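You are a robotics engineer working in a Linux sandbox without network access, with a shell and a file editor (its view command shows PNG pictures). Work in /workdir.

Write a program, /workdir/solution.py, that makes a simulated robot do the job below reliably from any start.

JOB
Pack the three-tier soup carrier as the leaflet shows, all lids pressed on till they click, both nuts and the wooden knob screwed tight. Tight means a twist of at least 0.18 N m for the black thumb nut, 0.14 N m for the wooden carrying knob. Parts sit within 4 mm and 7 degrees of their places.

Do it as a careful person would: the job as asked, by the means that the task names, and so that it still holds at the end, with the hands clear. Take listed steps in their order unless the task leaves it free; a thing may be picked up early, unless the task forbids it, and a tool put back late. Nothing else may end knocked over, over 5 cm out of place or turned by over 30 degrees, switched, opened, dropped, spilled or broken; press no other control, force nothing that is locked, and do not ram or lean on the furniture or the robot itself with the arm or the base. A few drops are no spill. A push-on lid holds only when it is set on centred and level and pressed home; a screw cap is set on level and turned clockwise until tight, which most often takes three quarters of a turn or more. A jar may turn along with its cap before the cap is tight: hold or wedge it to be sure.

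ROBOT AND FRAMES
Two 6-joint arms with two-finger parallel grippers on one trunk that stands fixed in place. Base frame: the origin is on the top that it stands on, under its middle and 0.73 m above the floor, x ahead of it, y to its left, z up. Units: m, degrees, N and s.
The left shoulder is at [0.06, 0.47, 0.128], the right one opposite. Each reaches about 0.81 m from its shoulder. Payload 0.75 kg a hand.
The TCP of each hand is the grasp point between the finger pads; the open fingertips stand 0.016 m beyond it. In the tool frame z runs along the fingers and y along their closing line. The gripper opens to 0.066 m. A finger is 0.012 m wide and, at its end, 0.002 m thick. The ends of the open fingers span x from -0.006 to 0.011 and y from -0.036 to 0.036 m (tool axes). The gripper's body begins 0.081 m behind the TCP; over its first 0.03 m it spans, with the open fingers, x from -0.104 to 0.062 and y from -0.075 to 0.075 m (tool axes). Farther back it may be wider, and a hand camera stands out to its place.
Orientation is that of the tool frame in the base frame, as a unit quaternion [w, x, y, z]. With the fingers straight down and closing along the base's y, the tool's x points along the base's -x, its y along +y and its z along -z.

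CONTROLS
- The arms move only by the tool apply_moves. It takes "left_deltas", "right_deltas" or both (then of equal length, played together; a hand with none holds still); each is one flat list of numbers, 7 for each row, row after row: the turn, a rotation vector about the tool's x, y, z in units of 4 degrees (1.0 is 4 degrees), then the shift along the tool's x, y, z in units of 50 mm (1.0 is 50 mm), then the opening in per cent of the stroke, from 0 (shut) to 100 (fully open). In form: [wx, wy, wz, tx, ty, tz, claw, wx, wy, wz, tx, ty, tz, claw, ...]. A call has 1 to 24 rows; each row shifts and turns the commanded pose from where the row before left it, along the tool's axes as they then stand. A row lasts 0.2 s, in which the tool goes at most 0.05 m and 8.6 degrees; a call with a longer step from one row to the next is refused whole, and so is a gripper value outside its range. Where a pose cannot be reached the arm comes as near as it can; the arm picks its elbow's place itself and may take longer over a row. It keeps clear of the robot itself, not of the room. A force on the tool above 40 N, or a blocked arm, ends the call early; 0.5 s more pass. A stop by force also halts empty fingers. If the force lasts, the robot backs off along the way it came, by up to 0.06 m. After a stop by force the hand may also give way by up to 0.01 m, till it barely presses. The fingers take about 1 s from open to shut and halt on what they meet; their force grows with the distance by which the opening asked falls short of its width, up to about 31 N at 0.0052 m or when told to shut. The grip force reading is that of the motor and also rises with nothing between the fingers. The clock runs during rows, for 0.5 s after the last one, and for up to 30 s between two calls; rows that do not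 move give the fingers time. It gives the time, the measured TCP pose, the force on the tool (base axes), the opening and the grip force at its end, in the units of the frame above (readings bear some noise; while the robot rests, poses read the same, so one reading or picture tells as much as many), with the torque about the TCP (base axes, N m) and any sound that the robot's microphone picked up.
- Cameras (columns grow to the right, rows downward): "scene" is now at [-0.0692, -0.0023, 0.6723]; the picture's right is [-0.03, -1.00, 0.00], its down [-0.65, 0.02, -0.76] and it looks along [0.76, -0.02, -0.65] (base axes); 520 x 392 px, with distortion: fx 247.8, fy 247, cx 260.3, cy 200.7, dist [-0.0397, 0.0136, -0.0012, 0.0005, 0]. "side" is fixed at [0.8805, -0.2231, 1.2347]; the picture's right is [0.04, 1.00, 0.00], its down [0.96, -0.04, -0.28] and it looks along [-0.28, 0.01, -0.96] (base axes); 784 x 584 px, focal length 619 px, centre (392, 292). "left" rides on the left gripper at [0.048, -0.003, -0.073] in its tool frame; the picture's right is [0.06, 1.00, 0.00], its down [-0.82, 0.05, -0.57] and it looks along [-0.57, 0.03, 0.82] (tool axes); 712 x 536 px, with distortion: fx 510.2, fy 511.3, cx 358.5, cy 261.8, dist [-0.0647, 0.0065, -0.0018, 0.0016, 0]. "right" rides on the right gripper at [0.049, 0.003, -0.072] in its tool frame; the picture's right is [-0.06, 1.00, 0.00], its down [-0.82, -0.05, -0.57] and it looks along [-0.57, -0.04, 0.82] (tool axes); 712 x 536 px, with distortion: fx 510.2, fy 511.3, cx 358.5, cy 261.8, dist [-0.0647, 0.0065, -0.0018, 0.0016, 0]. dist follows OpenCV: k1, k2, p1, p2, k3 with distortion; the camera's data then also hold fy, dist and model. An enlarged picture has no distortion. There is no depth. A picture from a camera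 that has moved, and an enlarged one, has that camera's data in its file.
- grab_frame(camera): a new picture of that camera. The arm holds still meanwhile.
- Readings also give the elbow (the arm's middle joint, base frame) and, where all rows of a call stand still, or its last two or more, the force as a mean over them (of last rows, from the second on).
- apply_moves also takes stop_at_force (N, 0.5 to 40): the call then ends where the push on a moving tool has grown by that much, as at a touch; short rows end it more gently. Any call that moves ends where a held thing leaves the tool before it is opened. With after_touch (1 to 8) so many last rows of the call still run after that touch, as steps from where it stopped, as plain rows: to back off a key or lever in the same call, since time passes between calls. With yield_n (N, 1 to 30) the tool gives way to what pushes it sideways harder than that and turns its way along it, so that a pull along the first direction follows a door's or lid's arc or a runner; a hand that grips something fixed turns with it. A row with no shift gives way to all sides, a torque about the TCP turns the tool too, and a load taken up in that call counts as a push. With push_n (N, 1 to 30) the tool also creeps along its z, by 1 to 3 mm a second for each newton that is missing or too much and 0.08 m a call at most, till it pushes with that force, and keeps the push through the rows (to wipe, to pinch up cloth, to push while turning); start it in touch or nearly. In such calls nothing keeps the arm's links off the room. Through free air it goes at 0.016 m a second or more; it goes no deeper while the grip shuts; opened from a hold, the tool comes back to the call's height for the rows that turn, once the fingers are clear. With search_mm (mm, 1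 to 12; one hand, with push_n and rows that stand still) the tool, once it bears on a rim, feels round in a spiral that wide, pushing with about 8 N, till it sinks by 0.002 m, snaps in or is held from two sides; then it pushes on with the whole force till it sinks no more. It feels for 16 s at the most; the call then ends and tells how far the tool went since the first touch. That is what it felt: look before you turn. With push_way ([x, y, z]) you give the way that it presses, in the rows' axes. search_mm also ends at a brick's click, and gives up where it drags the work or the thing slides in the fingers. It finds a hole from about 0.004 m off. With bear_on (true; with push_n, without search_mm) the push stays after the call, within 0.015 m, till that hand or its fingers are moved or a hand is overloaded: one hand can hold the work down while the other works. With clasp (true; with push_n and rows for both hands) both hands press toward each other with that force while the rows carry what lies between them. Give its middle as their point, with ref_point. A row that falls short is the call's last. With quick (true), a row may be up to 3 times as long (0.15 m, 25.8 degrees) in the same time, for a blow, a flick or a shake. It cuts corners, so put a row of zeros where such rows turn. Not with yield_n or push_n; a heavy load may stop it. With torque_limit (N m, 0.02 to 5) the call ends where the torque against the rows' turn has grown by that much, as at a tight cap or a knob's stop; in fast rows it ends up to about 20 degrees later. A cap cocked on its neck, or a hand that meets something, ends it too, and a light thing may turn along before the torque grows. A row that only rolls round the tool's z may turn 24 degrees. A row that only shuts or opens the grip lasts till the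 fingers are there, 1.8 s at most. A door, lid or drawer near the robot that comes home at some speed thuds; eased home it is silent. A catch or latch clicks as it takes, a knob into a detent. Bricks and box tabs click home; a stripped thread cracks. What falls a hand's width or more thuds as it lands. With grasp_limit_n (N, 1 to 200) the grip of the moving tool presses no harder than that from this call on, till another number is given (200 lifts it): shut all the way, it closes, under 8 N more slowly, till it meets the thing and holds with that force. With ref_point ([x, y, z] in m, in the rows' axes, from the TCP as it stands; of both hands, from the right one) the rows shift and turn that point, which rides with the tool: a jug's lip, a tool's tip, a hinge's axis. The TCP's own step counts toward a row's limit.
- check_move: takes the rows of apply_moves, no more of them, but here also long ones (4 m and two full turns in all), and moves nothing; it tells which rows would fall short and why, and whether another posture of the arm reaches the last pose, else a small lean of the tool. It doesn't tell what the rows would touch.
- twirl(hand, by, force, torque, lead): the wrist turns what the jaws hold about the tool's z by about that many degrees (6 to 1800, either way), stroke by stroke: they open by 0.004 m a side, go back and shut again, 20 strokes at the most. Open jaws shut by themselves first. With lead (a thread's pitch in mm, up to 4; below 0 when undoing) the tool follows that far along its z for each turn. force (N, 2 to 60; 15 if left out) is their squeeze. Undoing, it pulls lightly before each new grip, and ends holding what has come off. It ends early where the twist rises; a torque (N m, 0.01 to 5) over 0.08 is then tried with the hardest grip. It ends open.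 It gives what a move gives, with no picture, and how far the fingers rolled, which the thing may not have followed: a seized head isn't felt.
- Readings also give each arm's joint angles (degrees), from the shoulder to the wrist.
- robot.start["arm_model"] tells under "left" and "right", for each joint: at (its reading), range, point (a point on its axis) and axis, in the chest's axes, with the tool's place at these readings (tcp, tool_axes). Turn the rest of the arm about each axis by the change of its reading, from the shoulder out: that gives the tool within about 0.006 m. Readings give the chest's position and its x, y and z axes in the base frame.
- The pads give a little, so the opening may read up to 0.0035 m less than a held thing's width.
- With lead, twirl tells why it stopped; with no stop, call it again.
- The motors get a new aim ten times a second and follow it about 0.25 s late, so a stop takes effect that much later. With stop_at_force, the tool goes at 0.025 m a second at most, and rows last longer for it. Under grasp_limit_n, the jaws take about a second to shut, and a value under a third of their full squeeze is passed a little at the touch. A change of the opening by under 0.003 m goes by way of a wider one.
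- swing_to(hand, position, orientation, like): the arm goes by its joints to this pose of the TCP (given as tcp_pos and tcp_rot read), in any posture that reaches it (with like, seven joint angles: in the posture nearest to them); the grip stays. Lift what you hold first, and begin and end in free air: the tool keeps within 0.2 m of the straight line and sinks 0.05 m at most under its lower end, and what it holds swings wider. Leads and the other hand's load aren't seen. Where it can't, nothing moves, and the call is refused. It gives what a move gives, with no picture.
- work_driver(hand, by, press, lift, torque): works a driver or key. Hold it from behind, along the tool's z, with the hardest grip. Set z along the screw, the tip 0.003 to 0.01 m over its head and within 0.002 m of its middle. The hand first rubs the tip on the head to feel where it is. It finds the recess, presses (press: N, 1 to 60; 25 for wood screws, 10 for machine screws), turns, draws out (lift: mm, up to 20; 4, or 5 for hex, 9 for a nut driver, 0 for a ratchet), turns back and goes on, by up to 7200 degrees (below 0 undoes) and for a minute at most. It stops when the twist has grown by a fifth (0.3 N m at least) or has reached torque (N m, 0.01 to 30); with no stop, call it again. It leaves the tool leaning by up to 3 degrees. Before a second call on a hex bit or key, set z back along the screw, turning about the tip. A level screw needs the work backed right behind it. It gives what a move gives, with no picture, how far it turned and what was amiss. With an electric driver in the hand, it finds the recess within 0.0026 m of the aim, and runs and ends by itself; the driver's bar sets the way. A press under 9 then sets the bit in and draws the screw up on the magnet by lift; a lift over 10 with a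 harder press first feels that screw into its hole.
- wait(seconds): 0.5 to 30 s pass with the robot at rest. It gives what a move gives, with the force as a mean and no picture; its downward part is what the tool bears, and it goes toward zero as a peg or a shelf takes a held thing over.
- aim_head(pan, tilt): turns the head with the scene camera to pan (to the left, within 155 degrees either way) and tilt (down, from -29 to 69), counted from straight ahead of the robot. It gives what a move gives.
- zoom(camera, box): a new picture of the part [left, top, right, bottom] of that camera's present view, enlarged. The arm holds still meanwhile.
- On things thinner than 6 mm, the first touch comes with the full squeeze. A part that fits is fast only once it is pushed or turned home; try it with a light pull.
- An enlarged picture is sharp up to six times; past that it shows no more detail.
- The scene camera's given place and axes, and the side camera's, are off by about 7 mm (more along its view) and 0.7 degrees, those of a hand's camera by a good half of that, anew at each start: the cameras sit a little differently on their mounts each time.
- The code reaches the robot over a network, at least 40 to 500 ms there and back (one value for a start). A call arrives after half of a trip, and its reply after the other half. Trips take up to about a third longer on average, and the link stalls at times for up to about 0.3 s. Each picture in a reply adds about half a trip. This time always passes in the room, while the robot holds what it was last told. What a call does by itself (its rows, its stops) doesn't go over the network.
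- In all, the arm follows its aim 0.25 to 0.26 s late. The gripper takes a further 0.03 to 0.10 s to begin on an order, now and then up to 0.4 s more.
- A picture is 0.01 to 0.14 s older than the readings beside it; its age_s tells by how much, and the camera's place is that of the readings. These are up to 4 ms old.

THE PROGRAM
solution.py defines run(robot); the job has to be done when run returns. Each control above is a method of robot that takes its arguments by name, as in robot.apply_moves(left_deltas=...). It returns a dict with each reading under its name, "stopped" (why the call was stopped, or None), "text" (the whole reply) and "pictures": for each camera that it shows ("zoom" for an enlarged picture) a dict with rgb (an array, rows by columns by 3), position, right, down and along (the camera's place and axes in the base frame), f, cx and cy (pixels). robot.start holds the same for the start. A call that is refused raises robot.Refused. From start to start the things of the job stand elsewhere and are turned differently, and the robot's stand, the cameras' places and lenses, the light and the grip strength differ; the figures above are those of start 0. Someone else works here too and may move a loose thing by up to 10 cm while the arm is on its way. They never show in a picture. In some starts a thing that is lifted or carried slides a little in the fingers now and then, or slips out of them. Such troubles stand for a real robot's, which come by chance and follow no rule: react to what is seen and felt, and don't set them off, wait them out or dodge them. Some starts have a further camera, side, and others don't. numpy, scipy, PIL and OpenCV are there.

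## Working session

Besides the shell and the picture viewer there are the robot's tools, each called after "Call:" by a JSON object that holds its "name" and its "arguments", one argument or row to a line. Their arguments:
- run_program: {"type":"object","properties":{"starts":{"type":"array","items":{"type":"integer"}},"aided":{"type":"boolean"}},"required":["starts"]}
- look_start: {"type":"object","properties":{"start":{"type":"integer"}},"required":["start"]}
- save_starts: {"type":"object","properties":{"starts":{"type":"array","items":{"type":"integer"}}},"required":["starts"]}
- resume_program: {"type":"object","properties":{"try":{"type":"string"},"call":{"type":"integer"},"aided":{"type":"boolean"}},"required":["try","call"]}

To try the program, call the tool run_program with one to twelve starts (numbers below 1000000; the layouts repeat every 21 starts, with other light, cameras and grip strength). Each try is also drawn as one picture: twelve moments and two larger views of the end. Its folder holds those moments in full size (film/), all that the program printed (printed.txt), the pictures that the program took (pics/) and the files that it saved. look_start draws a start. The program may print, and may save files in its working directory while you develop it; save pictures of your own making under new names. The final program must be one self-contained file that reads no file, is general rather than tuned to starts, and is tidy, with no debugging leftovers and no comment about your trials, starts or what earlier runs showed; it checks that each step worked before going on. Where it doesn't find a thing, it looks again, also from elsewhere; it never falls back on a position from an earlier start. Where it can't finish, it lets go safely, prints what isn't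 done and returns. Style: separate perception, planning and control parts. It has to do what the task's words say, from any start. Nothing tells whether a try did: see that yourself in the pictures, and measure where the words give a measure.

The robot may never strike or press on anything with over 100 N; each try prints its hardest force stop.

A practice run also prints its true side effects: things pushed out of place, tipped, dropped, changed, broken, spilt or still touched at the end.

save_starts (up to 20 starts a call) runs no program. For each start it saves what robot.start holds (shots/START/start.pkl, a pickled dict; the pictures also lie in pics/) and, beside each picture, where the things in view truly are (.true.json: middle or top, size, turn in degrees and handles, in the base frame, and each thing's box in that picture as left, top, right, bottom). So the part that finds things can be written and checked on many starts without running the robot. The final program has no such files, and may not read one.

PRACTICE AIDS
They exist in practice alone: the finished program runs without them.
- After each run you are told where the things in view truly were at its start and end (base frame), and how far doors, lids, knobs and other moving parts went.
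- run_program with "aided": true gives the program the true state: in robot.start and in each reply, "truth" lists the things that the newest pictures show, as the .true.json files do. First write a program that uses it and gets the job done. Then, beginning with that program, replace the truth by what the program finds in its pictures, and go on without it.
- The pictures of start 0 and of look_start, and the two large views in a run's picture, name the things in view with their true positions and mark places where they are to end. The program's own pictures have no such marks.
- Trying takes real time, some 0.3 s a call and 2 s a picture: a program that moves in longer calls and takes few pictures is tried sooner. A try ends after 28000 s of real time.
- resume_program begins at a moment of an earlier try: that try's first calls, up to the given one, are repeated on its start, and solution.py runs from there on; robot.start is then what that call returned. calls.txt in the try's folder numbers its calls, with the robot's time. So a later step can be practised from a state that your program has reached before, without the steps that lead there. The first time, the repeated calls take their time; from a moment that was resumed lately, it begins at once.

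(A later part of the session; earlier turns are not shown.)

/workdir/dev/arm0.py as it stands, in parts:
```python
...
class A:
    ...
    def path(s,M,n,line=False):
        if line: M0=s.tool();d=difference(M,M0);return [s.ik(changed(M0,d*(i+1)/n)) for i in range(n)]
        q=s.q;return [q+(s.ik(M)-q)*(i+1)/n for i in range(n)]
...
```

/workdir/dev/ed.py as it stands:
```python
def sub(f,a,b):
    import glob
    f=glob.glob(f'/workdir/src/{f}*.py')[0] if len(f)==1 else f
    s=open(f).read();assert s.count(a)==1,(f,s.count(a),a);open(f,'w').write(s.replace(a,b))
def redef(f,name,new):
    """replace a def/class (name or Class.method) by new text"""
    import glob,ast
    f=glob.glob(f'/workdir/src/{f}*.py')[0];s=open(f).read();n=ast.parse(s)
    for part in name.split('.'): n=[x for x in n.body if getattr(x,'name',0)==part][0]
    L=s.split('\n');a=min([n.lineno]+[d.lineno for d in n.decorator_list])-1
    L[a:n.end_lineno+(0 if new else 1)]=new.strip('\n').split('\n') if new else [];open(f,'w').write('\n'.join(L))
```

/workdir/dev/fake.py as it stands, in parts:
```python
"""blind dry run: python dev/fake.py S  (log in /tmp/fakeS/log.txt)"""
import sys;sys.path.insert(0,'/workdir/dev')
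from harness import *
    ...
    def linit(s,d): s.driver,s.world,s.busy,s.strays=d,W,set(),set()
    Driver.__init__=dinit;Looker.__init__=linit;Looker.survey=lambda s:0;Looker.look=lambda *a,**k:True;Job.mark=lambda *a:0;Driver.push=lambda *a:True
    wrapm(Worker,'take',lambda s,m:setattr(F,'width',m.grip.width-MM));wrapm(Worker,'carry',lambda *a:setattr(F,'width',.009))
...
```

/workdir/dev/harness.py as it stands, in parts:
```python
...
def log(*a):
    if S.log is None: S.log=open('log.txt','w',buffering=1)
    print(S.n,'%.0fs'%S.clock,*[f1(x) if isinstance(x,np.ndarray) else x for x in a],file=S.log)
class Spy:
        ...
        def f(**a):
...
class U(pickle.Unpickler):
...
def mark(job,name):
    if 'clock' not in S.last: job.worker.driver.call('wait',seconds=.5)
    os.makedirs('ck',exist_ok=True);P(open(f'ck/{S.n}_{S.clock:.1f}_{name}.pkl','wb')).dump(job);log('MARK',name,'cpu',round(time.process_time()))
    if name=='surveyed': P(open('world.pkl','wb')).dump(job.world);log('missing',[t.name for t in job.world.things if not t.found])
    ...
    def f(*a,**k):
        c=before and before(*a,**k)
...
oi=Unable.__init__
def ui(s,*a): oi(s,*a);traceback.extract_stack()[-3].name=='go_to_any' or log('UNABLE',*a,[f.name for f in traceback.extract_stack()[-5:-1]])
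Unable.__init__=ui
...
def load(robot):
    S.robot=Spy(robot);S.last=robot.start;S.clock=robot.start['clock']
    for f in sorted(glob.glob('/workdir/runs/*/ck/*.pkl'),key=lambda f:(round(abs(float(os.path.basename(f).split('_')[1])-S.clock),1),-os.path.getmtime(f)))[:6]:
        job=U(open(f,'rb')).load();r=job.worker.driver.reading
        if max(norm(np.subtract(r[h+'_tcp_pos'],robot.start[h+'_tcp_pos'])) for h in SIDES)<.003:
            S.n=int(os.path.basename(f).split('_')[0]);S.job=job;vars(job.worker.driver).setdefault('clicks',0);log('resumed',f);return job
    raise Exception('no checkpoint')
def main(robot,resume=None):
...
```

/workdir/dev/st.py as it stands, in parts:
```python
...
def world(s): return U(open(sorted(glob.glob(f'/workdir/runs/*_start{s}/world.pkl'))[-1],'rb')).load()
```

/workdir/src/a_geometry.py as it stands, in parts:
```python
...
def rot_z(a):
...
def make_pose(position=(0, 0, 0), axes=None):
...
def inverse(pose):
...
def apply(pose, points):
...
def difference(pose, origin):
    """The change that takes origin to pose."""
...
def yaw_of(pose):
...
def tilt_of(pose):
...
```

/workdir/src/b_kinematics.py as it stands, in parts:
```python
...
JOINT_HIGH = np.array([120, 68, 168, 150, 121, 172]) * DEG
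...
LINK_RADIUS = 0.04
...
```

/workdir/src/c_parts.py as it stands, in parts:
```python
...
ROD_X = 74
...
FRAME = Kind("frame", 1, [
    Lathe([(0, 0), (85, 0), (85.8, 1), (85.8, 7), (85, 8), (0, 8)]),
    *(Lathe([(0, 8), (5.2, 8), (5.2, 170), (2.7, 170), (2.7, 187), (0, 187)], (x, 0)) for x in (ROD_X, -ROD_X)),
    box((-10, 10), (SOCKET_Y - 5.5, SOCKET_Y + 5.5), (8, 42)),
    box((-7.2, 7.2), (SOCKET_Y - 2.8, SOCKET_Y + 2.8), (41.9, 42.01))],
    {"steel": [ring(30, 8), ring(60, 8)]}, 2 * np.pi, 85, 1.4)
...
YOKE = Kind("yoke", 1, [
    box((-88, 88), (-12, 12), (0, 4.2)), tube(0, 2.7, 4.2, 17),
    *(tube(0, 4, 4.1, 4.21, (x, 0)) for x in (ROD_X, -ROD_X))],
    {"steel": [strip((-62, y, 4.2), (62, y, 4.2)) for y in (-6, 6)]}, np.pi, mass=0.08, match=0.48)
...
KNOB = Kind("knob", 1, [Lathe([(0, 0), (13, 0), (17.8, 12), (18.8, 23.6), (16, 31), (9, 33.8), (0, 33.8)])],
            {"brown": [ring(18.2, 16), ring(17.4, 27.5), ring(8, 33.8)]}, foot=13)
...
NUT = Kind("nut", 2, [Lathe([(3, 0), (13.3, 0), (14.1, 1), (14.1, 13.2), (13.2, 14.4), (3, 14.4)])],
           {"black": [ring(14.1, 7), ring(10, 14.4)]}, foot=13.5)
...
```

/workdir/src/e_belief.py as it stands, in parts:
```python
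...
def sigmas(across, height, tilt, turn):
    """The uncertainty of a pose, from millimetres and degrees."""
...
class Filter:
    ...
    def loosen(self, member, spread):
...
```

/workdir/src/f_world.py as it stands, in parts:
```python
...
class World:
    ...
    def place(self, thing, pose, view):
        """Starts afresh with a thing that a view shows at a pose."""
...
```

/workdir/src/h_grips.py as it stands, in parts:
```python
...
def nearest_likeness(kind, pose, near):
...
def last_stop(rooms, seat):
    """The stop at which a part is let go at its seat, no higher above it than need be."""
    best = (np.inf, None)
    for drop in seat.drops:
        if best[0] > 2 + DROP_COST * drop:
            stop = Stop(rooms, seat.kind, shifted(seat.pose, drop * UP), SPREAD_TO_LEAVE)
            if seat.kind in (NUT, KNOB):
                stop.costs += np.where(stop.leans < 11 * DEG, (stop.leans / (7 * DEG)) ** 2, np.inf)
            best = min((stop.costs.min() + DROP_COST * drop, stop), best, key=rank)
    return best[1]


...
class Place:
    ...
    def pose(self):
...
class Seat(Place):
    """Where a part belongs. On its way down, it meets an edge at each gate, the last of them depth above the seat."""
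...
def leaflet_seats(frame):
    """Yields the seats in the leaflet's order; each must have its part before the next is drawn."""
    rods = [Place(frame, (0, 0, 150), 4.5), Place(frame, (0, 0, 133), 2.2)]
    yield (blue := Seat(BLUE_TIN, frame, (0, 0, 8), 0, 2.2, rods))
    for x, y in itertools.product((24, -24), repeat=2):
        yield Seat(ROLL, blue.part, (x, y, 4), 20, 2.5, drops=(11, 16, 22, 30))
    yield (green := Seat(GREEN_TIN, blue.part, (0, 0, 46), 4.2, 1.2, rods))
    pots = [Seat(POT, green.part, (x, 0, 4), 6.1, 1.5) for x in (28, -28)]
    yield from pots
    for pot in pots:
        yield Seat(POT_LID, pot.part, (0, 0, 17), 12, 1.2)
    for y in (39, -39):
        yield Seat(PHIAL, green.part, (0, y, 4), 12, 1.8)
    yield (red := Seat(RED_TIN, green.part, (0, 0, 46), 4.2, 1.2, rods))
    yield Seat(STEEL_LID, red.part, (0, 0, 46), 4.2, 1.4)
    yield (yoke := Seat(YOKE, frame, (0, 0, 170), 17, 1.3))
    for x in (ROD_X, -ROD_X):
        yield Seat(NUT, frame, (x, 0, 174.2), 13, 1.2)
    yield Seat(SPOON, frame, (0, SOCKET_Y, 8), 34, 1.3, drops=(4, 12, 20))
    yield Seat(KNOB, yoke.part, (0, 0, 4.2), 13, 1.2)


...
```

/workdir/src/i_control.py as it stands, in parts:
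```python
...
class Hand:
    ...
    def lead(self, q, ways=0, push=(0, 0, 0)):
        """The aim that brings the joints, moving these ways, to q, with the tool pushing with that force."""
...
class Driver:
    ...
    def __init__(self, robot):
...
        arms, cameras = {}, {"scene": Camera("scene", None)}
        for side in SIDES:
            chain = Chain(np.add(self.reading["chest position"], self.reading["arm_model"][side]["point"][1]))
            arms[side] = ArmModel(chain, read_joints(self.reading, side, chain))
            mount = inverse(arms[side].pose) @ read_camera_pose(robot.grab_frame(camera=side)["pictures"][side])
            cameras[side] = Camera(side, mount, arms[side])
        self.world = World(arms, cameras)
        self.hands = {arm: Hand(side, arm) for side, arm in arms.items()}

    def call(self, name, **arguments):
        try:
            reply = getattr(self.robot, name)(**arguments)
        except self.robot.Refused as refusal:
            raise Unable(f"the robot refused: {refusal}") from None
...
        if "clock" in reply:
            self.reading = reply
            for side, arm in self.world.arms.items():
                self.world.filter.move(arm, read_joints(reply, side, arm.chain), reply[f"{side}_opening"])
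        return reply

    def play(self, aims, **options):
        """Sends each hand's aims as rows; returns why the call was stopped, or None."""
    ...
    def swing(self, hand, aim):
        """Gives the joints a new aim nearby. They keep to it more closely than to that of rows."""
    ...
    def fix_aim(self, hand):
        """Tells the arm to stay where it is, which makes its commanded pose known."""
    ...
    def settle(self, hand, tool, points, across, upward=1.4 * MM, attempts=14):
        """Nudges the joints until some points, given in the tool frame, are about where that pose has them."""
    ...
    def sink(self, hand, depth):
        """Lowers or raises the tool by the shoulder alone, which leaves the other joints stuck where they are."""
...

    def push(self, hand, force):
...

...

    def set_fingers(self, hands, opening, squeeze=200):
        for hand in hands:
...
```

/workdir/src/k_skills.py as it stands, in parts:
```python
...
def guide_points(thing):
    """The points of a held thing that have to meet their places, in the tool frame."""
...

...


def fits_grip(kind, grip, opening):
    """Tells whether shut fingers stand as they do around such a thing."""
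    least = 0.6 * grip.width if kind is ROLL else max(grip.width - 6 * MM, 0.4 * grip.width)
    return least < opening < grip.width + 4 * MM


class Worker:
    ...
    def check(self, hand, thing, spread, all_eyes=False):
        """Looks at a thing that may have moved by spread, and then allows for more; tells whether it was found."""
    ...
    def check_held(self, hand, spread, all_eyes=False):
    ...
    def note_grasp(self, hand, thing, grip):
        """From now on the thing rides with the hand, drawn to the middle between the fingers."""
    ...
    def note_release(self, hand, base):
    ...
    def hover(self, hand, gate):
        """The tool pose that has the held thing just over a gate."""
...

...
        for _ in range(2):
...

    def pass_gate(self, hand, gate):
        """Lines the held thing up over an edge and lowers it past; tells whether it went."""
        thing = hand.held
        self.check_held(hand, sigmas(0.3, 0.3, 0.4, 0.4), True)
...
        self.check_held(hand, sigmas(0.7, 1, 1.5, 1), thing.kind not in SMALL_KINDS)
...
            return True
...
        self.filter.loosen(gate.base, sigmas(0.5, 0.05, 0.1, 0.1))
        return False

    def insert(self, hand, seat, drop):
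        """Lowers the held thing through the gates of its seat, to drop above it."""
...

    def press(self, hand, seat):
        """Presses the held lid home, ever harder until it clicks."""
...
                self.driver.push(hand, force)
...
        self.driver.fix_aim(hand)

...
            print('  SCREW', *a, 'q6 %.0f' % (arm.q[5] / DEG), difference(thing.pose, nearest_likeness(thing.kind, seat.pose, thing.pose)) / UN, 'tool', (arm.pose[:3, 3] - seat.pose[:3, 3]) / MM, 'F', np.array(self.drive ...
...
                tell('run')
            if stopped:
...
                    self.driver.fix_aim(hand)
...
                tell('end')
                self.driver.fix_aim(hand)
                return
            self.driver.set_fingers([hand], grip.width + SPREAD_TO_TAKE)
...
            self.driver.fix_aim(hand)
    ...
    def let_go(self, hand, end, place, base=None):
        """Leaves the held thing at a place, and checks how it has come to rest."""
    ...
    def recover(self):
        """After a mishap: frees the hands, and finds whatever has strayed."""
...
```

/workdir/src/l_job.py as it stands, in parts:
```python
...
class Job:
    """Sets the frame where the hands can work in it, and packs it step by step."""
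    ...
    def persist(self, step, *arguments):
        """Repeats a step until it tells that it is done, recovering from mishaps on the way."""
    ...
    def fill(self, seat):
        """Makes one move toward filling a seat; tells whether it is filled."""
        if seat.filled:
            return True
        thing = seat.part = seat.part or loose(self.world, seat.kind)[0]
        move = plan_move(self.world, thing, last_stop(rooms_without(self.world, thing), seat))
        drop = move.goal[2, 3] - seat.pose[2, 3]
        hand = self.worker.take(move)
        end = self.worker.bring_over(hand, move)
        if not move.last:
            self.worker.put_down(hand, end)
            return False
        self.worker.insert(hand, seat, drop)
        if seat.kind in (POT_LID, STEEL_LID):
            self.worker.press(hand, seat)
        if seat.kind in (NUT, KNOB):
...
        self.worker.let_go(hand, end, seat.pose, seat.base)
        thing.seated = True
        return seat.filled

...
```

View /tmp/m.png

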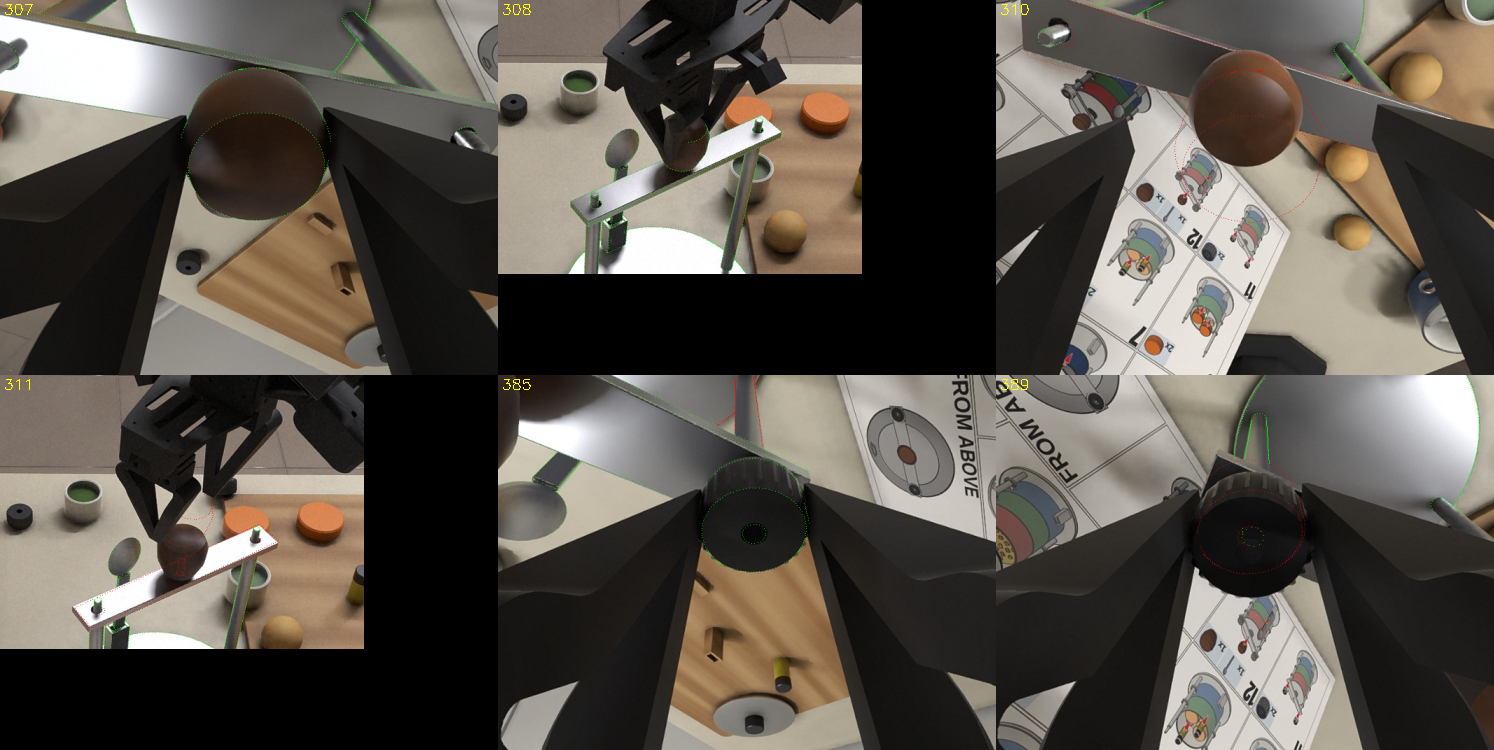

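```bash
cd /workdir
cat > /tmp/e.py <<'EOF'
import sys;sys.path.insert(0,'/workdir/dev')
from ed import *
redef('i','Driver.twirl','''
    def roll(self, hand, angle, pace, **options):
        """Turns the wrist about the tool's z, by pace a row at the most; returns why it was stopped, or None."""
        count = int(abs(angle) / pace) + 1
        return self.play({hand: [hand.aim + WRIST_ROLL * angle * (row + 1) / count for row in range(count)]}, **options)
''')
redef('i','Driver.push','''
    def push(self, hand, force):
        """Presses straight down with that force."""
        self.swing(hand, hand.lead(hand.arm.q, SHOULDER, -UP * force))
''')
sub('i','''        self.robot, self.reading = robot, robot.start
''','''        self.robot, self.reading, self.clicks = robot, robot.start, 0
''')
sub('i','''        if "clock" in reply:
''','''        self.clicks += any("heard" in line and ("snap" in line or "click" in line) for line in reply["text"].splitlines())
        if "clock" in reply:
''')
sub('b','SHOULDER = np.eye(6)[1]','SHOULDER, WRIST_ROLL = np.eye(6)[[1, 5]]')
sub('h','(0, 0, 45), 5.2, 1.4)','(0, 0, 46), 4.2, 1.4)')
redef('k','Worker.pass_gate','''
    def lower(self, hand, place, level):
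        """Lowers the held thing to a level above a place, or until it bears on something."""
        for _ in range(2):
            if height_over(hand.held, place) > level + 0.7 * MM:
                self.driver.sink(hand, height_over(hand.held, place) - level)

    def pass_gate(self, hand, gate):
        """Lines the held thing up over an edge and lowers it past; tells whether it went."""
        thing = hand.held
        self.check_held(hand, sigmas(0.3, 0.3, 0.4, 0.4), True)
        self.driver.settle(hand, self.hover(hand, gate), guide_points(thing), 0.35 * gate.play)
        self.lower(hand, gate, -PROBE)
        self.check_held(hand, sigmas(0.7, 1, 1.5, 1), thing.kind not in SMALL_KINDS)
        if height_over(thing, gate) + thing.kind.foot * tilt_of(inverse(gate.pose) @ thing.pose) < -0.3 * PROBE:
            return True
        self.driver.sink(hand, height_over(thing, gate) - HOVER - MM)
        self.filter.loosen(gate.base, sigmas(0.5, 0.05, 0.1, 0.1))
        return False
''')
sub('k','''def fits_grip(''','''def height_over(thing, place):
    return (apply(thing.parent.pose, guide_points(thing))[:, 2] - place.pose[2, 3]).max()


def fits_grip(''')
redef('k','Worker.press','''
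    def press(self, hand, seat):
        """Presses the held lid home, ever harder until it clicks."""
        clicks = self.driver.clicks
        self.lower(hand, seat, 2 * MM)
        for force in (8, 13, 18, 24):
            if self.driver.clicks == clicks:
                self.driver.push(hand, force)
                print('  PUSH', force, difference(hand.held.pose, nearest_likeness(hand.held.kind, seat.pose, hand.held.pose)) / np.repeat([MM, DEG], 3), np.array(self.driver.reading[hand.side + '_ft_force']))
        self.driver.fix_aim(hand)

    def screw(self, hand, seat):
        thing, arm, grip = hand.held, hand.arm, hand.grip
        UN = np.repeat([MM, DEG], 3)
        def tell(*a):
            print('  SCREW', *a, 'q6 %.0f' % (arm.q[5] / DEG), difference(thing.pose, nearest_likeness(thing.kind, seat.pose, thing.pose)) / UN, 'tool', (arm.pose[:3, 3] - seat.pose[:3, 3]) / MM, 'F', np.array(self.driver.reading[hand.side + '_ft_force']), 'T %.2f' % (self.driver.reading[hand.side + '_ft_torque'] @ arm.pose[:3, 2]), 'yaw %.1f' % (yaw_of(seat.pose) / DEG))
        self.lower(hand, seat, 6 * MM)
        middle = np.clip(arm.q[5], -60 * DEG, 60 * DEG)
        axes = arm.pose[:3, :3] @ rot_z(middle - 100 * DEG - arm.q[5])
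        self.driver.set_fingers([hand], 0, 14)
        tell('start')
        for stroke in range(7):
            stopped = None
            while not stopped and arm.q[5] < middle + 90 * DEG:
                stopped = self.driver.roll(hand, min(middle + 100 * DEG - arm.q[5], 100 * DEG), 8 * DEG, torque_limit=0.1)
                self.check(hand, thing, sigmas(0.7, 1, 2, 1))
                tell('run')
            if stopped:
                for limit in (0.15, 0.25, 0.35):
                    self.driver.fix_aim(hand)
                    self.driver.set_fingers([hand], 0, 22)
                    tell('before')
                    self.driver.roll(hand, min(30 * DEG, 170 * DEG - arm.q[5]), 1.5 * DEG, torque_limit=limit)
                    tell('tight', limit)
                self.filter.loosen(self.world.of(FRAME)[0], sigmas(1, 0.01, 0.01, 1))
                self.check(hand, thing, sigmas(0.7, 1, 2, 1), True)
                tell('end')
                self.driver.fix_aim(hand)
                return
            self.driver.set_fingers([hand], grip.width + SPREAD_TO_TAKE)
            self.note_release(hand, seat.base)
            self.driver.fix_aim(hand)
            self.driver.roll(hand, middle - 100 * DEG - arm.q[5], 20 * DEG)
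            self.check(hand, thing, sigmas(0.7, 1, 2, 1))
            tell('open')
            centre = apply(thing.pose, apply(grip.tool, PAD * UP) * UP)
            self.driver.settle(hand, make_pose(centre - axes @ (PAD * UP), axes), [PAD], 0.8 * MM)
            self.driver.set_fingers([hand], 0, 14)
            self.note_grasp(hand, thing, grip)
            self.driver.sink(hand, 1.5 * MM)
''')
sub('l','''        self.worker.let_go(hand, end, seat.pose''','''        if seat.kind in (NUT, KNOB):
            self.worker.screw(hand, seat)
        self.worker.let_go(hand, end, seat.pose''')
sub('/workdir/dev/harness.py',"vars(job.worker.looker).setdefault('busy',set())","vars(job.worker.driver).setdefault('clicks',0)")
sub('/workdir/dev/harness.py',"def ui(s,*a): oi(s,*a);log(","def ui(s,*a): oi(s,*a);traceback.extract_stack()[-3].name=='go_to_any' or log(")
EOF
python3 /tmp/e.py && cat > solution.py <<'EOF'
import sys;sys.path.insert(0,'/workdir/dev')
from harness import *
class Done(Exception): pass
def exp(j):
    w=j.worker;W=j.world;F=j.frame
    def tryit(f,*a):
        try: return f(*a)
        except Unable: w.recover()
    yoke=Seat(YOKE,F,(0,0,170),17,1.3)
    j.persist(j.fill,yoke);yoke.part.seated=True;mark(j,'yoke')
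    tryit(j.persist,j.fill,Seat(NUT,F,(ROD_X,0,174.2),13,1.2));mark(j,'nut')
    tryit(j.persist,j.fill,Seat(KNOB, yoke.part, (0, 0, 4.2), 13, 1.2))
def m2(j,name):
    mark(j,name)
    if name=='carried': exp(j);raise Done
Job.mark=m2
def run(robot):
    main(robot,exp)
EOF
```

```text
(no output)
```

Call:
{"name": "run_program", "arguments": {
  "starts": [12,14,15,17,18,19]
}}

```text
start 12: the program ran to its end; ended at 346 s after 161 calls; force stops 0; side effects: none; picture: runs/028_start12/film.png
truly, at the start (base frame, m): carrier frame middle [0.548, -0.064, 0.093], turned 90.0 degrees; blue tin middle [0.461, -0.502, 0.034], turned 78.0 degrees; green tin middle [0.675, -0.446, 0.034], turned -57.0 degrees; red soup tin middle [0.375, 0.34, 0.034], turned -138.0 degrees; mini roll middle [0.213, -0.299, 0.015], turned -147.0 degrees; mini roll middle [0.719, -0.232, 0.02], turned 31.0 degrees; mini roll middle [0.387, -0.174, 0.019], turned -11.0 degrees; mini roll middle [0.469, -0.236, 0.024], turned -173.0 degrees; chutney pot middle [0.686, -0.044, 0.015], turned 62.0 degrees; oil phial middle [0.535, 0.289, 0.028], turned 27.0 degrees; chutney pot middle [0.562, -0.228, 0.024], turned 33.0 degrees; oil phial middle [0.374, -0.032, 0.019], turned -138.0 degrees; carrier yoke middle [0.469, 0.115, 0.026], turned -180.0 degrees; carrier spoon middle [0.545, 0.19, 0.083], turned 90.0 degrees; chutney lid middle [0.414, -0.305, 0.017], turned -113.0 degrees; chutney lid middle [0.695, -0.14, 0.008], turned 3.0 degrees
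truly, at the end (base frame, m): carrier frame middle [0.429, -0.096, 0.093], turned 121.0 degrees; blue tin middle [0.461, -0.502, 0.034], turned 78.0 degrees; green tin middle [0.675, -0.446, 0.034], turned -57.0 degrees; red soup tin middle [0.375, 0.34, 0.034], turned -138.0 degrees; mini roll middle [0.213, -0.299, 0.015], turned -147.0 degrees; mini roll middle [0.719, -0.232, 0.02], turned 31.0 degrees; mini roll middle [0.414, -0.389, 0.024], turned -21.0 degrees; mini roll middle [0.469, -0.236, 0.024], turned -173.0 degrees; chutney pot middle [0.686, -0.044, 0.015], turned 62.0 degrees; oil phial middle [0.535, 0.289, 0.028], turned 27.0 degrees; chutney pot middle [0.562, -0.228, 0.024], turned 33.0 degrees; oil phial middle [0.532, -0.339, 0.028], turned -172.0 degrees; carrier yoke middle [0.429, -0.095, 0.179], turned 121.0 degrees; carrier spoon middle [0.545, 0.19, 0.083], turned 90.0 degrees; chutney lid middle [0.414, -0.305, 0.017], turned -113.0 degrees; chutney lid middle [0.695, -0.14, 0.008], turned 3.0 degrees
    if name=='carried': exp(j);raise Done
                               ^^^^^^^^^^
<run_path>.Done

start 14: the simulator could not run this start; take another

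start 15: the program ran to its end; ended at 894 s after 503 calls; force stops 0; side effects: none; picture: runs/028_start15/film.png
truly, at the start (base frame, m): carrier frame middle [0.468, -0.04, 0.093], turned 92.0 degrees; blue tin middle [0.326, -0.414, 0.034], turned -137.0 degrees; green tin middle [0.554, -0.429, 0.034], turned 9.0 degrees; red soup tin middle [0.325, 0.289, 0.034], turned -82.0 degrees; mini roll middle [0.345, -0.257, 0.024], turned -108.0 degrees; mini roll middle [0.333, -0.123, 0.015], turned -116.0 degrees; mini roll middle [0.332, -0.024, 0.015], turned 157.0 degrees; mini roll middle [0.646, -0.001, 0.015], turned -178.0 degrees; chutney pot middle [0.462, -0.272, 0.024], turned 10.0 degrees; oil phial middle [0.392, 0.435, 0.019], turned -117.0 degrees; chutney pot middle [0.612, -0.073, 0.015], turned 6.0 degrees; oil phial middle [0.513, 0.228, 0.028], turned 49.0 degrees; carrier yoke middle [0.415, 0.105, 0.026], turned -180.0 degrees; carrier spoon middle [0.491, 0.18, 0.083], turned 90.0 degrees; chutney lid middle [0.638, -0.238, 0.017], turned -100.0 degrees; chutney lid middle [0.458, -0.199, 0.017], turned 11.0 degrees
truly, at the end (base frame, m): carrier frame middle [0.364, -0.072, 0.093], turned 120.0 degrees; blue tin middle [0.326, -0.414, 0.034], turned -137.0 degrees; green tin middle [0.554, -0.429, 0.034], turned 9.0 degrees; red soup tin middle [0.325, 0.289, 0.034], turned -82.0 degrees; mini roll middle [0.345, -0.257, 0.024], turned -108.0 degrees; mini roll middle [0.547, -0.295, 0.024], turned -139.0 degrees; mini roll middle [0.463, -0.355, 0.024], turned 98.0 degrees; mini roll middle [0.646, -0.001, 0.015], turned -178.0 degrees; chutney pot middle [0.462, -0.272, 0.024], turned 10.0 degrees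; oil phial middle [0.392, 0.435, 0.019], turned -117.0 degrees; chutney pot middle [0.612, -0.073, 0.015], turned 6.0 degrees; oil phial middle [0.513, 0.228, 0.028], turned 49.0 degrees; carrier yoke middle [0.365, -0.072, 0.179], turned 120.0 degrees; carrier spoon middle [0.491, 0.18, 0.083], turned 90.0 degrees; chutney lid middle [0.638, -0.238, 0.017], turned -100.0 degrees; chutney lid middle [0.458, -0.199, 0.017], turned 11.0 degrees
                                       ~~~~^^^^^^
TypeError: 'NoneType' object is not subscriptable

start 17: the program ran to its end; ended at 10 s after 10 calls; force stops 0; side effects: none; picture: runs/028_start17/film.png
truly, at the start (base frame, m): carrier frame middle [0.46, 0.05, 0.093], turned 90.0 degrees; blue tin middle [0.359, -0.303, 0.034], turned 80.0 degrees; green tin middle [0.589, -0.329, 0.034], turned 8.0 degrees; red soup tin middle [0.29, 0.411, 0.032], turned 15.0 degrees; mini roll middle [0.43, -0.104, 0.024], turned 70.0 degrees; mini roll middle [0.331, 0.056, 0.015], turned -34.0 degrees; mini roll middle [0.667, -0.11, 0.015], turned -58.0 degrees; mini roll middle [0.516, -0.081, 0.024], turned -159.0 degrees; chutney pot middle [0.359, -0.165, 0.024], turned -15.0 degrees; oil phial middle [0.518, 0.327, 0.028], turned 127.0 degrees; chutney pot middle [0.609, 0.087, 0.015], turned -106.0 degrees; oil phial middle [0.673, 0.32, 0.019], turned -90.0 degrees; carrier yoke middle [0.411, 0.219, 0.026], turned -178.0 degrees; carrier spoon middle [0.485, 0.296, 0.083], turned 92.0 degrees; chutney lid middle [0.634, -0.015, 0.008], turned -59.0 degrees; chutney lid middle [0.607, -0.188, 0.017], turned 62.0 degrees
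truly, at the end (base frame, m): carrier frame middle [0.46, 0.05, 0.093], turned 90.0 degrees; blue tin middle [0.359, -0.303, 0.034], turned 80.0 degrees; green tin middle [0.589, -0.329, 0.034], turned 8.0 degrees; red soup tin middle [0.29, 0.411, 0.032], turned 15.0 degrees; mini roll middle [0.43, -0.104, 0.024], turned 70.0 degrees; mini roll middle [0.331, 0.056, 0.015], turned -34.0 degrees; mini roll middle [0.667, -0.11, 0.015], turned -58.0 degrees; mini roll middle [0.516, -0.081, 0.024], turned -159.0 degrees; chutney pot middle [0.359, -0.165, 0.024], turned -15.0 degrees; oil phial middle [0.518, 0.327, 0.028], turned 127.0 degrees; chutney pot middle [0.609, 0.087, 0.015], turned -106.0 degrees; oil phial middle [0.673, 0.32, 0.019], turned -90.0 degrees; carrier yoke middle [0.411, 0.219, 0.026], turned -178.0 degrees; carrier spoon middle [0.485, 0.296, 0.083], turned 92.0 degrees; chutney lid middle [0.634, -0.015, 0.008], turned -59.0 degrees; chutney lid middle [0.607, -0.188, 0.017], turned 62.0 degrees
e 141, in slide
    raise Unable("the way is out of reach")
g_paths.Unable: the way is out of reach

start 18: the program ran to its end; ended at 501 s after 345 calls; force stops 0; side effects: none; picture: runs/028_start18/film.png
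truly, at the start (base frame, m): carrier frame middle [0.46, 0.0, 0.093], turned 90.0 degrees; blue tin middle [0.401, -0.363, 0.034], turned 91.0 degrees; green tin middle [0.58, -0.461, 0.033], turned 126.0 degrees; red soup tin middle [0.354, 0.403, 0.034], turned -70.0 degrees; mini roll middle [0.24, -0.29, 0.015], turned 23.0 degrees; mini roll middle [0.627, -0.132, 0.024], turned -93.0 degrees; mini roll middle [0.332, 0.004, 0.015], turned -17.0 degrees; mini roll middle [0.406, -0.165, 0.024], turned 33.0 degrees; chutney pot middle [0.335, -0.16, 0.024], turned 89.0 degrees; oil phial middle [0.678, 0.203, 0.019], turned -11.0 degrees; chutney pot middle [0.527, -0.237, 0.024], turned -5.0 degrees; oil phial middle [0.424, 0.25, 0.028], turned -63.0 degrees; carrier yoke middle [0.415, 0.155, 0.026], turned -180.0 degrees; carrier spoon middle [0.491, 0.23, 0.083], turned 90.0 degrees; chutney lid middle [0.524, -0.141, 0.017], turned 56.0 degrees; chutney lid middle [0.598, -0.01, 0.008], turned -165.0 degrees
truly, at the end (base frame, m): carrier frame middle [0.378, -0.039, 0.093], turned 146.0 degrees; blue tin middle [0.401, -0.363, 0.034], turned 91.0 degrees; green tin middle [0.58, -0.461, 0.033], turned 126.0 degrees; red soup tin middle [0.354, 0.403, 0.034], turned -70.0 degrees; mini roll middle [0.24, -0.29, 0.015], turned 23.0 degrees; mini roll middle [0.627, -0.132, 0.024], turned -93.0 degrees; mini roll middle [0.445, -0.235, 0.024], turned -19.0 degrees; mini roll middle [0.406, -0.165, 0.024], turned 33.0 degrees; chutney pot middle [0.335, -0.16, 0.024], turned 89.0 degrees; oil phial middle [0.678, 0.203, 0.019], turned -11.0 degrees; chutney pot middle [0.527, -0.237, 0.024], turned -5.0 degrees; oil phial middle [0.424, 0.25, 0.028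], turned -63.0 degrees; carrier yoke middle [0.378, -0.038, 0.179], turned 146.0 degrees; carrier spoon middle [0.491, 0.23, 0.083], turned 90.0 degrees; chutney lid middle [0.524, -0.141, 0.017], turned 56.0 degrees; chutney lid middle [0.598, -0.01, 0.008], turned -165.0 degrees
ersist
    raise trouble or Unable("it does not come right")
g_paths.Unable: it does not come right

start 19: the program did not end by itself; ended at 121 s after 54 calls; force stops 0; side effects: none; picture: runs/028_start19/film.png
truly, at the start (base frame, m): carrier frame middle [0.46, 0.0, 0.093], turned 90.0 degrees; blue tin middle [0.36, -0.44, 0.034], turned -60.0 degrees; green tin middle [0.626, -0.416, 0.034], turned 47.0 degrees; red soup tin middle [0.338, 0.388, 0.034], turned 137.0 degrees; mini roll middle [0.218, -0.256, 0.015], turned -109.0 degrees; mini roll middle [0.394, -0.292, 0.024], turned -26.0 degrees; mini roll middle [0.476, -0.129, 0.024], turned 145.0 degrees; mini roll middle [0.589, -0.098, 0.015], turned 104.0 degrees; chutney pot middle [0.661, -0.072, 0.015], turned 42.0 degrees; oil phial middle [0.326, -0.085, 0.019], turned -30.0 degrees; chutney pot middle [0.568, -0.165, 0.024], turned -30.0 degrees; oil phial middle [0.641, 0.214, 0.028], turned -58.0 degrees; carrier yoke middle [0.415, 0.155, 0.026], turned 180.0 degrees; carrier spoon middle [0.492, 0.23, 0.083], turned 90.0 degrees; chutney lid middle [0.648, -0.207, 0.016], turned -152.0 degrees; chutney lid middle [0.627, 0.073, 0.008], turned -103.0 degrees
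truly, at the end (base frame, m): carrier frame middle [0.46, 0.0, 0.093], turned 90.0 degrees; blue tin middle [0.36, -0.44, 0.034], turned -60.0 degrees; green tin middle [0.626, -0.416, 0.034], turned 47.0 degrees; red soup tin middle [0.338, 0.388, 0.034], turned 137.0 degrees; mini roll middle [0.218, -0.256, 0.015], turned -109.0 degrees; mini roll middle [0.394, -0.292, 0.024], turned -26.0 degrees; mini roll middle [0.476, -0.129, 0.024], turned 145.0 degrees; mini roll middle [0.589, -0.098, 0.015], turned 104.0 degrees; chutney pot middle [0.661, -0.072, 0.015], turned 42.0 degrees; oil phial middle [0.326, -0.085, 0.019], turned -30.0 degrees; chutney pot middle [0.568, -0.165, 0.024], turned -30.0 degrees; oil phial middle [0.641, 0.214, 0.028], turned -58.0 degrees; carrier yoke middle [0.415, 0.155, 0.026], turned 180.0 degrees; carrier spoon middle [0.492, 0.23, 0.083], turned 90.0 degrees; chutney lid middle [0.648, -0.207, 0.016], turned -152.0 degrees; chutney lid middle [0.627, 0.073, 0.008], turned -103.0 degrees
```

```bash
cd /workdir; for s in 12 14 15 17 18 19; do echo "== $s"; W=200 ./lg 028 $s | grep "missing\|UNABLE\|SEAT \|Error\|gate F" | head -12; done
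```

```text
== 12
54 140s missing []
61 145s UNABLE the phial is not where it was ['f', 'take', 'inspect', 'check_standing']
160 342s SEAT yoke True [0.7 0.6 1.2 -0.3 -0.0 0.0]
161 346s UNABLE no hand can place the nut ['persist', 'f', 'fill', 'plan_move']
161 346s UNABLE no hand can place the nut ['persist', 'f', 'fill', 'plan_move']
161 346s UNABLE no hand can place the nut ['persist', 'f', 'fill', 'plan_move']
161 346s UNABLE no hand can place the nut ['persist', 'f', 'fill', 'plan_move']
161 346s UNABLE no hand can place the nut ['persist', 'f', 'fill', 'plan_move']
161 346s UNABLE no hand can place the nut ['persist', 'f', 'fill', 'plan_move']
161 346s UNABLE no hand can place the nut ['persist', 'f', 'fill', 'plan_move']
161 346s UNABLE no hand can place the knob ['persist', 'f', 'fill', 'plan_move']
161 346s UNABLE no hand can place the knob ['persist', 'f', 'fill', 'plan_move']
== 14
54 120s missing []
== 15
54 121s missing []
132 268s UNABLE stopped in row 10 (left hand): the held thing left the tool; the commanded pose is now the measured one ['bring_over', 'travel', 'follow', 'play_through']
145 293s UNABLE the fingers missed the yoke ['f', 'fill', 'f', 'take']
153 307s UNABLE the fingers missed the yoke ['f', 'fill', 'f', 'take']
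161 322s UNABLE the fingers missed the yoke ['f', 'fill', 'f', 'take']
169 336s UNABLE the fingers missed the yoke ['f', 'fill', 'f', 'take']
177 351s UNABLE the fingers missed the yoke ['f', 'fill', 'f', 'take']
212 395s SEAT yoke True [1.5 -0.5 1.3 -0.3 0.1 -0.1]
342 611s SEAT nut False [-1.4 3.8 5.4 -0.3 0.7 0.0]
443 763s UNABLE the frame is not where it was ['fill', 'let_go', 'inspect', 'check_standing']
454 783s UNABLE the nut is not where it was ['f', 'take', 'inspect', 'check_standing']
503 892s UNABLE the nut is nowhere to be seen ['tryit', 'persist', 'recover', 'find_again']
== 17
10 10s UNABLE the way is out of reach ['main', 'run', 'survey', 'slide']
== 18
54 126s missing []
134 266s SEAT yoke False [1.1 -0.7 -0.8 -2.1 0.9 0.1]
170 305s SEAT yoke False [2.6 -0.5 -0.6 -2.3 1.0 0.2]
206 344s SEAT yoke False [1.8 -0.1 -0.5 -2.5 0.6 0.1]
236 379s SEAT yoke False [2.3 -0.9 -0.1 -2.0 0.9 0.2]
277 424s SEAT yoke False [2.1 -1.3 0.3 -2.0 1.1 0.3]
312 463s SEAT yoke False [1.2 -0.4 -0.3 -2.6 0.8 -0.0]
345 500s SEAT yoke False [2.7 -0.8 -0.5 -1.9 0.7 0.2]
345 500s UNABLE it does not come right ['go_on', 'm2', 'exp', 'persist']
== 19cut: /workdir/runs/028_start19/log.txt: No such file or directory
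```

```bash
cd /workdir && ./lg 028 15 | grep "SCREW\|TEXT\|MOVE\|gate" | cut -c1-170; grep MARK runs/028_*/log.txt; cat runs/028_start19/printed.txt | tail -3; ls runs/028_start19; dmesg 2>/dev/null | tail -3; cat /sys/fs/cgroup/memory.max /sys/fs/cgroup/memory.peak /sys/fs/cgroup/memory.events 2>/dev/null; free -m
```

```text
54 121s MOVE roll right pitch 10 at [0.6 0.0 23.9] cost 0.1/6.1 [329.8 -125.2 -0.0] tilt 0 -> [544.7 -298.5 9.0] rest
74 153s MOVE roll right pitch 10 at [0.6 0.0 23.9] cost 0.1/6.1 [328.9 -26.6 -0.1] tilt 0 -> [456.7 -358.2 9.0] rest
119 245s MOVE yoke left pitch 30 at [24.3 -0.0 16.0] cost 0.2/2.5 [412.5 102.5 18.2] tilt 1 -> [374.7 -88.1 170.1] SEAT
132 268s TEXT apply_moves ['stopped in row 10 (left hand): the held thing left the tool; the commanded pose is now the measured one']
137 275s MOVE yoke left pitch 30 at [24.3 -0.0 16.0] cost 0.2/2.5 [395.2 101.2 19.0] tilt 2 -> [374.6 -88.0 170.1] SEAT
146 295s MOVE yoke left pitch 30 at [24.3 -0.0 16.0] cost 0.3/2.5 [396.0 101.5 18.3] tilt 1 -> [374.6 -88.0 170.1] SEAT
154 310s MOVE yoke left pitch 30 at [24.3 -0.0 16.0] cost 0.3/2.5 [396.7 100.7 17.9] tilt 1 -> [374.6 -88.0 170.1] SEAT
162 324s MOVE yoke left pitch 30 at [24.3 -0.0 16.0] cost 0.3/2.6 [397.2 100.7 17.7] tilt 1 -> [374.6 -88.0 170.1] SEAT
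170 339s MOVE yoke left pitch 30 at [24.3 -0.0 16.0] cost 0.3/2.6 [397.6 100.3 17.5] tilt 0 -> [374.6 -88.0 170.1] SEAT
178 353s MOVE yoke left pitch 30 at [24.3 -0.0 16.0] cost 0.3/2.6 [397.9 100.1 17.4] tilt 0 -> [374.6 -88.0 170.1] SEAT
204 385s   gate True [1.5 -0.4 -4.9 0.3 -0.0 0.0]
213 397s MOVE nut right pitch 38 at [-3.3 0.0 20.9] cost 0.6/7.8 [646.0 -129.2 0.4] tilt 0 -> [515.3 -238.8 9.0] rest
235 438s MOVE nut right pitch 5 at [-0.7 0.0 19.2] cost 0.2/4.0 [515.3 -237.3 10.5] tilt 1 -> [335.1 -25.3 174.3] SEAT
257 469s   gate True [0.1 0.7 -3.7 -0.5 0.9 -0.0]
260 472s   SCREW start q6 -3 [0.1 0.7 8.4 -0.6 0.8 -0.0] tool [-0.2 0.1 28.2] F [-4.9 -6.9 1.6] T -0.01 yaw 122.3
262 478s   SCREW run q6 97 [0.1 0.9 8.4 2.5 1.7 -0.0] tool [0.2 -0.3 27.0] F [-0.2 -0.7 3.9] T -0.04 yaw 122.3
266 483s   SCREW open q6 -102 [0.3 1.2 7.6 -0.9 -2.3 0.0] tool [0.7 1.2 25.3] F [7.9 11.8 5.1] T 0.01 yaw 122.3
271 492s   SCREW run q6 -3 [-1.3 1.3 7.6 -0.4 2.2 -0.0] tool [-1.1 1.4 26.7] F [5.4 7.6 9.7] T -0.08 yaw 122.3
273 496s   SCREW run q6 97 [-0.9 0.7 8.0 3.0 1.4 -0.0] tool [-0.2 -1.1 25.9] F [-0.7 -2.8 2.9] T -0.04 yaw 122.3
277 502s   SCREW open q6 -102 [-1.4 0.7 8.0 -0.6 -2.5 0.0] tool [-0.6 -0.2 25.9] F [-0.7 -1.7 -2.0] T 0.00 yaw 122.3
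282 512s   SCREW run q6 -3 [-1.5 1.9 7.2 -0.6 2.1 -0.0] tool [-1.7 1.2 26.2] F [-5.6 -9.2 -0.2] T -0.07 yaw 122.3
284 516s   SCREW run q6 97 [-1.1 1.9 7.7 2.9 1.6 -0.0] tool [-1.0 0.5 25.7] F [1.7 3.1 4.7] T -0.05 yaw 122.3
288 522s   SCREW open q6 -102 [-1.5 1.7 6.9 -0.9 -2.3 0.0] tool [-0.9 0.7 22.8] F [7.2 11.6 4.7] T 0.02 yaw 122.3
294 533s   SCREW run q6 -3 [-1.2 2.8 6.1 0.3 2.0 -0.0] tool [-1.6 1.2 26.2] F [-8.5 -13.5 0.3] T -0.05 yaw 122.3
296 537s   SCREW run q6 97 [-0.7 1.8 6.9 2.5 1.5 -0.0] tool [-1.0 0.9 25.6] F [-2.6 -4.5 1.6] T -0.03 yaw 122.3
300 543s   SCREW open q6 -103 [-0.9 1.7 7.3 -0.9 -2.4 0.0] tool [-1.6 0.6 26.1] F [-2.8 -4.5 -2.8] T 0.03 yaw 122.3
304 550s   SCREW run q6 -3 [-1.3 2.8 6.0 -0.0 2.0 -0.0] tool [-1.5 1.3 24.9] F [-7.9 -13.3 -0.1] T -0.06 yaw 122.3
306 553s   SCREW run q6 97 [-0.8 2.5 6.4 2.8 1.6 -0.0] tool [-1.1 1.5 24.4] F [-1.7 -3.9 1.1] T -0.05 yaw 122.3
310 559s   SCREW open q6 -102 [-0.9 1.9 6.5 -1.1 -2.3 0.0] tool [-1.5 1.2 24.1] F [3.0 3.8 0.2] T -0.03 yaw 122.3
315 568s   SCREW run q6 -3 [-1.5 3.4 5.7 -0.5 2.1 -0.0] tool [-1.8 2.0 24.9] F [-6.7 -9.9 -0.1] T -0.05 yaw 122.3
317 572s   SCREW run q6 97 [-0.8 3.8 5.7 2.4 1.6 -0.0] tool [-1.3 2.9 23.9] F [6.5 9.9 9.8] T -0.02 yaw 122.3
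321 578s   SCREW open q6 -103 [-0.7 3.5 5.8 -0.9 -2.2 0.0] tool [-1.2 3.1 23.8] F [1.3 1.9 -1.3] T 0.04 yaw 122.3
325 585s   SCREW run q6 -3 [-1.2 4.5 4.9 0.2 2.1 -0.0] tool [-1.3 3.1 23.0] F [-7.8 -12.2 -0.5] T -0.04 yaw 122.3
327 590s   SCREW run q6 97 [-0.7 3.9 5.0 2.8 1.4 -0.0] tool [-0.9 2.7 22.0] F [-3.1 -6.0 0.8] T -0.06 yaw 122.3
331 596s   SCREW open q6 -102 [-0.7 3.8 5.3 -0.8 -2.4 0.0] tool [-0.2 4.1 21.3] F [7.6 12.1 4.5] T 0.02 yaw 122.3
342 611s MOVE nut right pitch 10 at [-1.4 0.0 19.9] cost 0.3/5.5 [333.6 -21.3 179.7] tilt 1 -> [335.0 -25.1 174.3] SEAT
375 648s   gate True [-7.8 5.8 -3.6 -0.8 0.7 -0.0]
377 651s   SCREW start q6 -33 [-12.8 9.5 4.9 -1.2 1.2 -0.0] tool [-12.8 9.0 26.5] F [-9.4 -12.8 -4.6] T 0.02 yaw 122.3
379 655s   SCREW run q6 67 [-12.0 9.8 5.0 1.3 2.7 -0.0] tool [-11.6 8.6 25.9] F [-4.3 -5.1 -3.2] T -0.04 yaw 122.3
383 662s   SCREW open q6 -133 [-11.4 9.1 6.2 -1.5 1.0 0.0] tool [-8.8 5.0 26.3] F [-3.5 -3.8 -2.8] T -0.04 yaw 122.3
389 672s   SCREW run q6 -34 [-11.9 13.0 5.4 3.2 4.0 0.1] tool [-11.4 9.3 24.4] F [-2.9 -4.0 2.2] T -0.05 yaw 122.3
391 676s   SCREW run q6 67 [-11.6 14.1 4.7 1.5 2.2 -0.0] tool [-14.8 13.3 23.5] F [6.7 14.1 11.3] T -0.02 yaw 122.3
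395 681s   SCREW open q6 -133 [-10.2 13.4 5.6 -0.0 -2.5 -0.0] tool [-11.0 11.9 21.6] F [2.6 5.5 0.2] T -0.02 yaw 122.3
400 689s   SCREW run q6 -33 [-11.5 14.4 4.1 -1.0 1.3 -0.0] tool [-11.2 12.7 24.4] F [6.2 10.1 13.2] T -0.05 yaw 122.3
402 693s   SCREW run q6 67 [-11.0 14.8 3.9 1.5 2.6 -0.0] tool [-11.6 13.6 23.6] F [-7.5 -11.6 1.3] T -0.05 yaw 122.3
406 699s   SCREW open q6 -133 [-10.9 14.7 4.0 0.2 -2.3 0.0] tool [-11.4 14.3 21.1] F [8.3 14.1 6.1] T -0.01 yaw 122.3
411 708s   SCREW run q6 -33 [-11.7 15.2 2.9 -1.7 0.5 -0.0] tool [-11.7 14.0 24.6] F [-1.7 -2.7 1.4] T -0.02 yaw 122.3
413 712s   SCREW run q6 67 [-11.6 15.2 3.4 1.1 2.5 -0.0] tool [-12.5 14.2 23.6] F [2.4 5.1 1.9] T -0.04 yaw 122.3
417 718s   SCREW open q6 -133 [-11.4 14.7 3.6 0.1 -2.2 0.0] tool [-11.6 13.9 23.5] F [1.7 2.8 -0.1] T 0.05 yaw 122.3
421 727s   SCREW run q6 -33 [-11.9 15.0 2.7 -1.8 0.5 -0.0] tool [-11.8 13.8 22.6] F [6.9 10.6 12.3] T -0.02 yaw 122.3
422 731s TEXT apply_moves ['stopped in row 13 (right hand): the torque grew by the amount asked; the commanded pose is now the measured one']
423 731s   SCREW run q6 57 [-11.7 15.0 2.8 0.9 3.0 -0.0] tool [-12.1 13.9 21.8] F [-1.3 -2.7 0.4] T 0.06 yaw 122.3
425 734s   SCREW before q6 57 [-12.0 15.1 2.6 0.8 3.1 -0.0] tool [-12.3 14.0 21.7] F [5.0 7.4 2.6] T -0.10 yaw 122.3
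426 737s TEXT apply_moves ['stopped in row 6 (right hand): the torque grew by the amount asked; the commanded pose is now the measured one']
426 737s   SCREW tight 0.15 q6 63 [-12.6 15.0 2.5 1.2 3.4 -0.0] tool [-12.9 13.9 21.5] F [-6.9 -10.5 -1.3] T -0.03 yaw 122.3
428 739s   SCREW before q6 63 [-12.7 14.9 2.5 1.1 3.3 -0.0] tool [-13.0 13.9 21.5] F [4.6 6.7 2.5] T -0.03 yaw 122.3
429 741s TEXT apply_moves ['stopped in row 4 (right hand): the torque grew by the amount asked; the commanded pose is now the measured one']
429 741s   SCREW tight 0.25 q6 66 [-12.9 14.9 2.5 1.4 3.5 -0.0] tool [-13.2 13.9 21.5] F [-5.8 -9.6 -1.5] T 0.06 yaw 122.3
431 743s   SCREW before q6 66 [-13.0 14.9 2.5 1.3 3.5 -0.0] tool [-13.2 13.9 21.5] F [2.9 5.6 0.4] T -0.04 yaw 122.3
432 749s   SCREW tight 0.35 q6 95 [-16.0 18.6 2.8 4.4 4.2 -0.1] tool [-16.2 17.2 21.8] F [0.4 0.4 -0.1] T -0.20 yaw 122.3
435 749s   SCREW end q6 95 [-14.9 16.9 5.4 7.7 5.0 -0.3] tool [-16.1 17.0 22.2] F [0.4 0.4 -0.1] T -0.20 yaw 122.3
446 768s MOVE nut left pitch 10 at [-1.4 0.0 19.9] cost 0.3/5.3 [312.1 4.6 177.3] tilt 1 -> [323.4 -10.3 174.3] SEAT
runs/028_start12/log.txt:54 140s MARK surveyed cpu 170
runs/028_start12/log.txt:123 285s MARK carried cpu 182
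runs/028_start12/log.txt:161 346s MARK yoke cpu 183
runs/028_start12/log.txt:161 346s MARK nut cpu 194
runs/028_start14/log.txt:54 120s MARK surveyed cpu 40
runs/028_start15/log.txt:54 121s MARK surveyed cpu 175
runs/028_start15/log.txt:119 245s MARK carried cpu 186
runs/028_start15/log.txt:213 397s MARK yoke cpu 193
runs/028_start18/log.txt:54 126s MARK surveyed cpu 41
runs/028_start18/log.txt:97 218s MARK carried cpu 168
calls.txt
film
film.png
pics
printed.txt
servo.pkl
solution.py
src
               total        used        free      shared  buff/cache   available
Mem:            3984         317        3597          13         292        3666
Swap:              0           0           0
```

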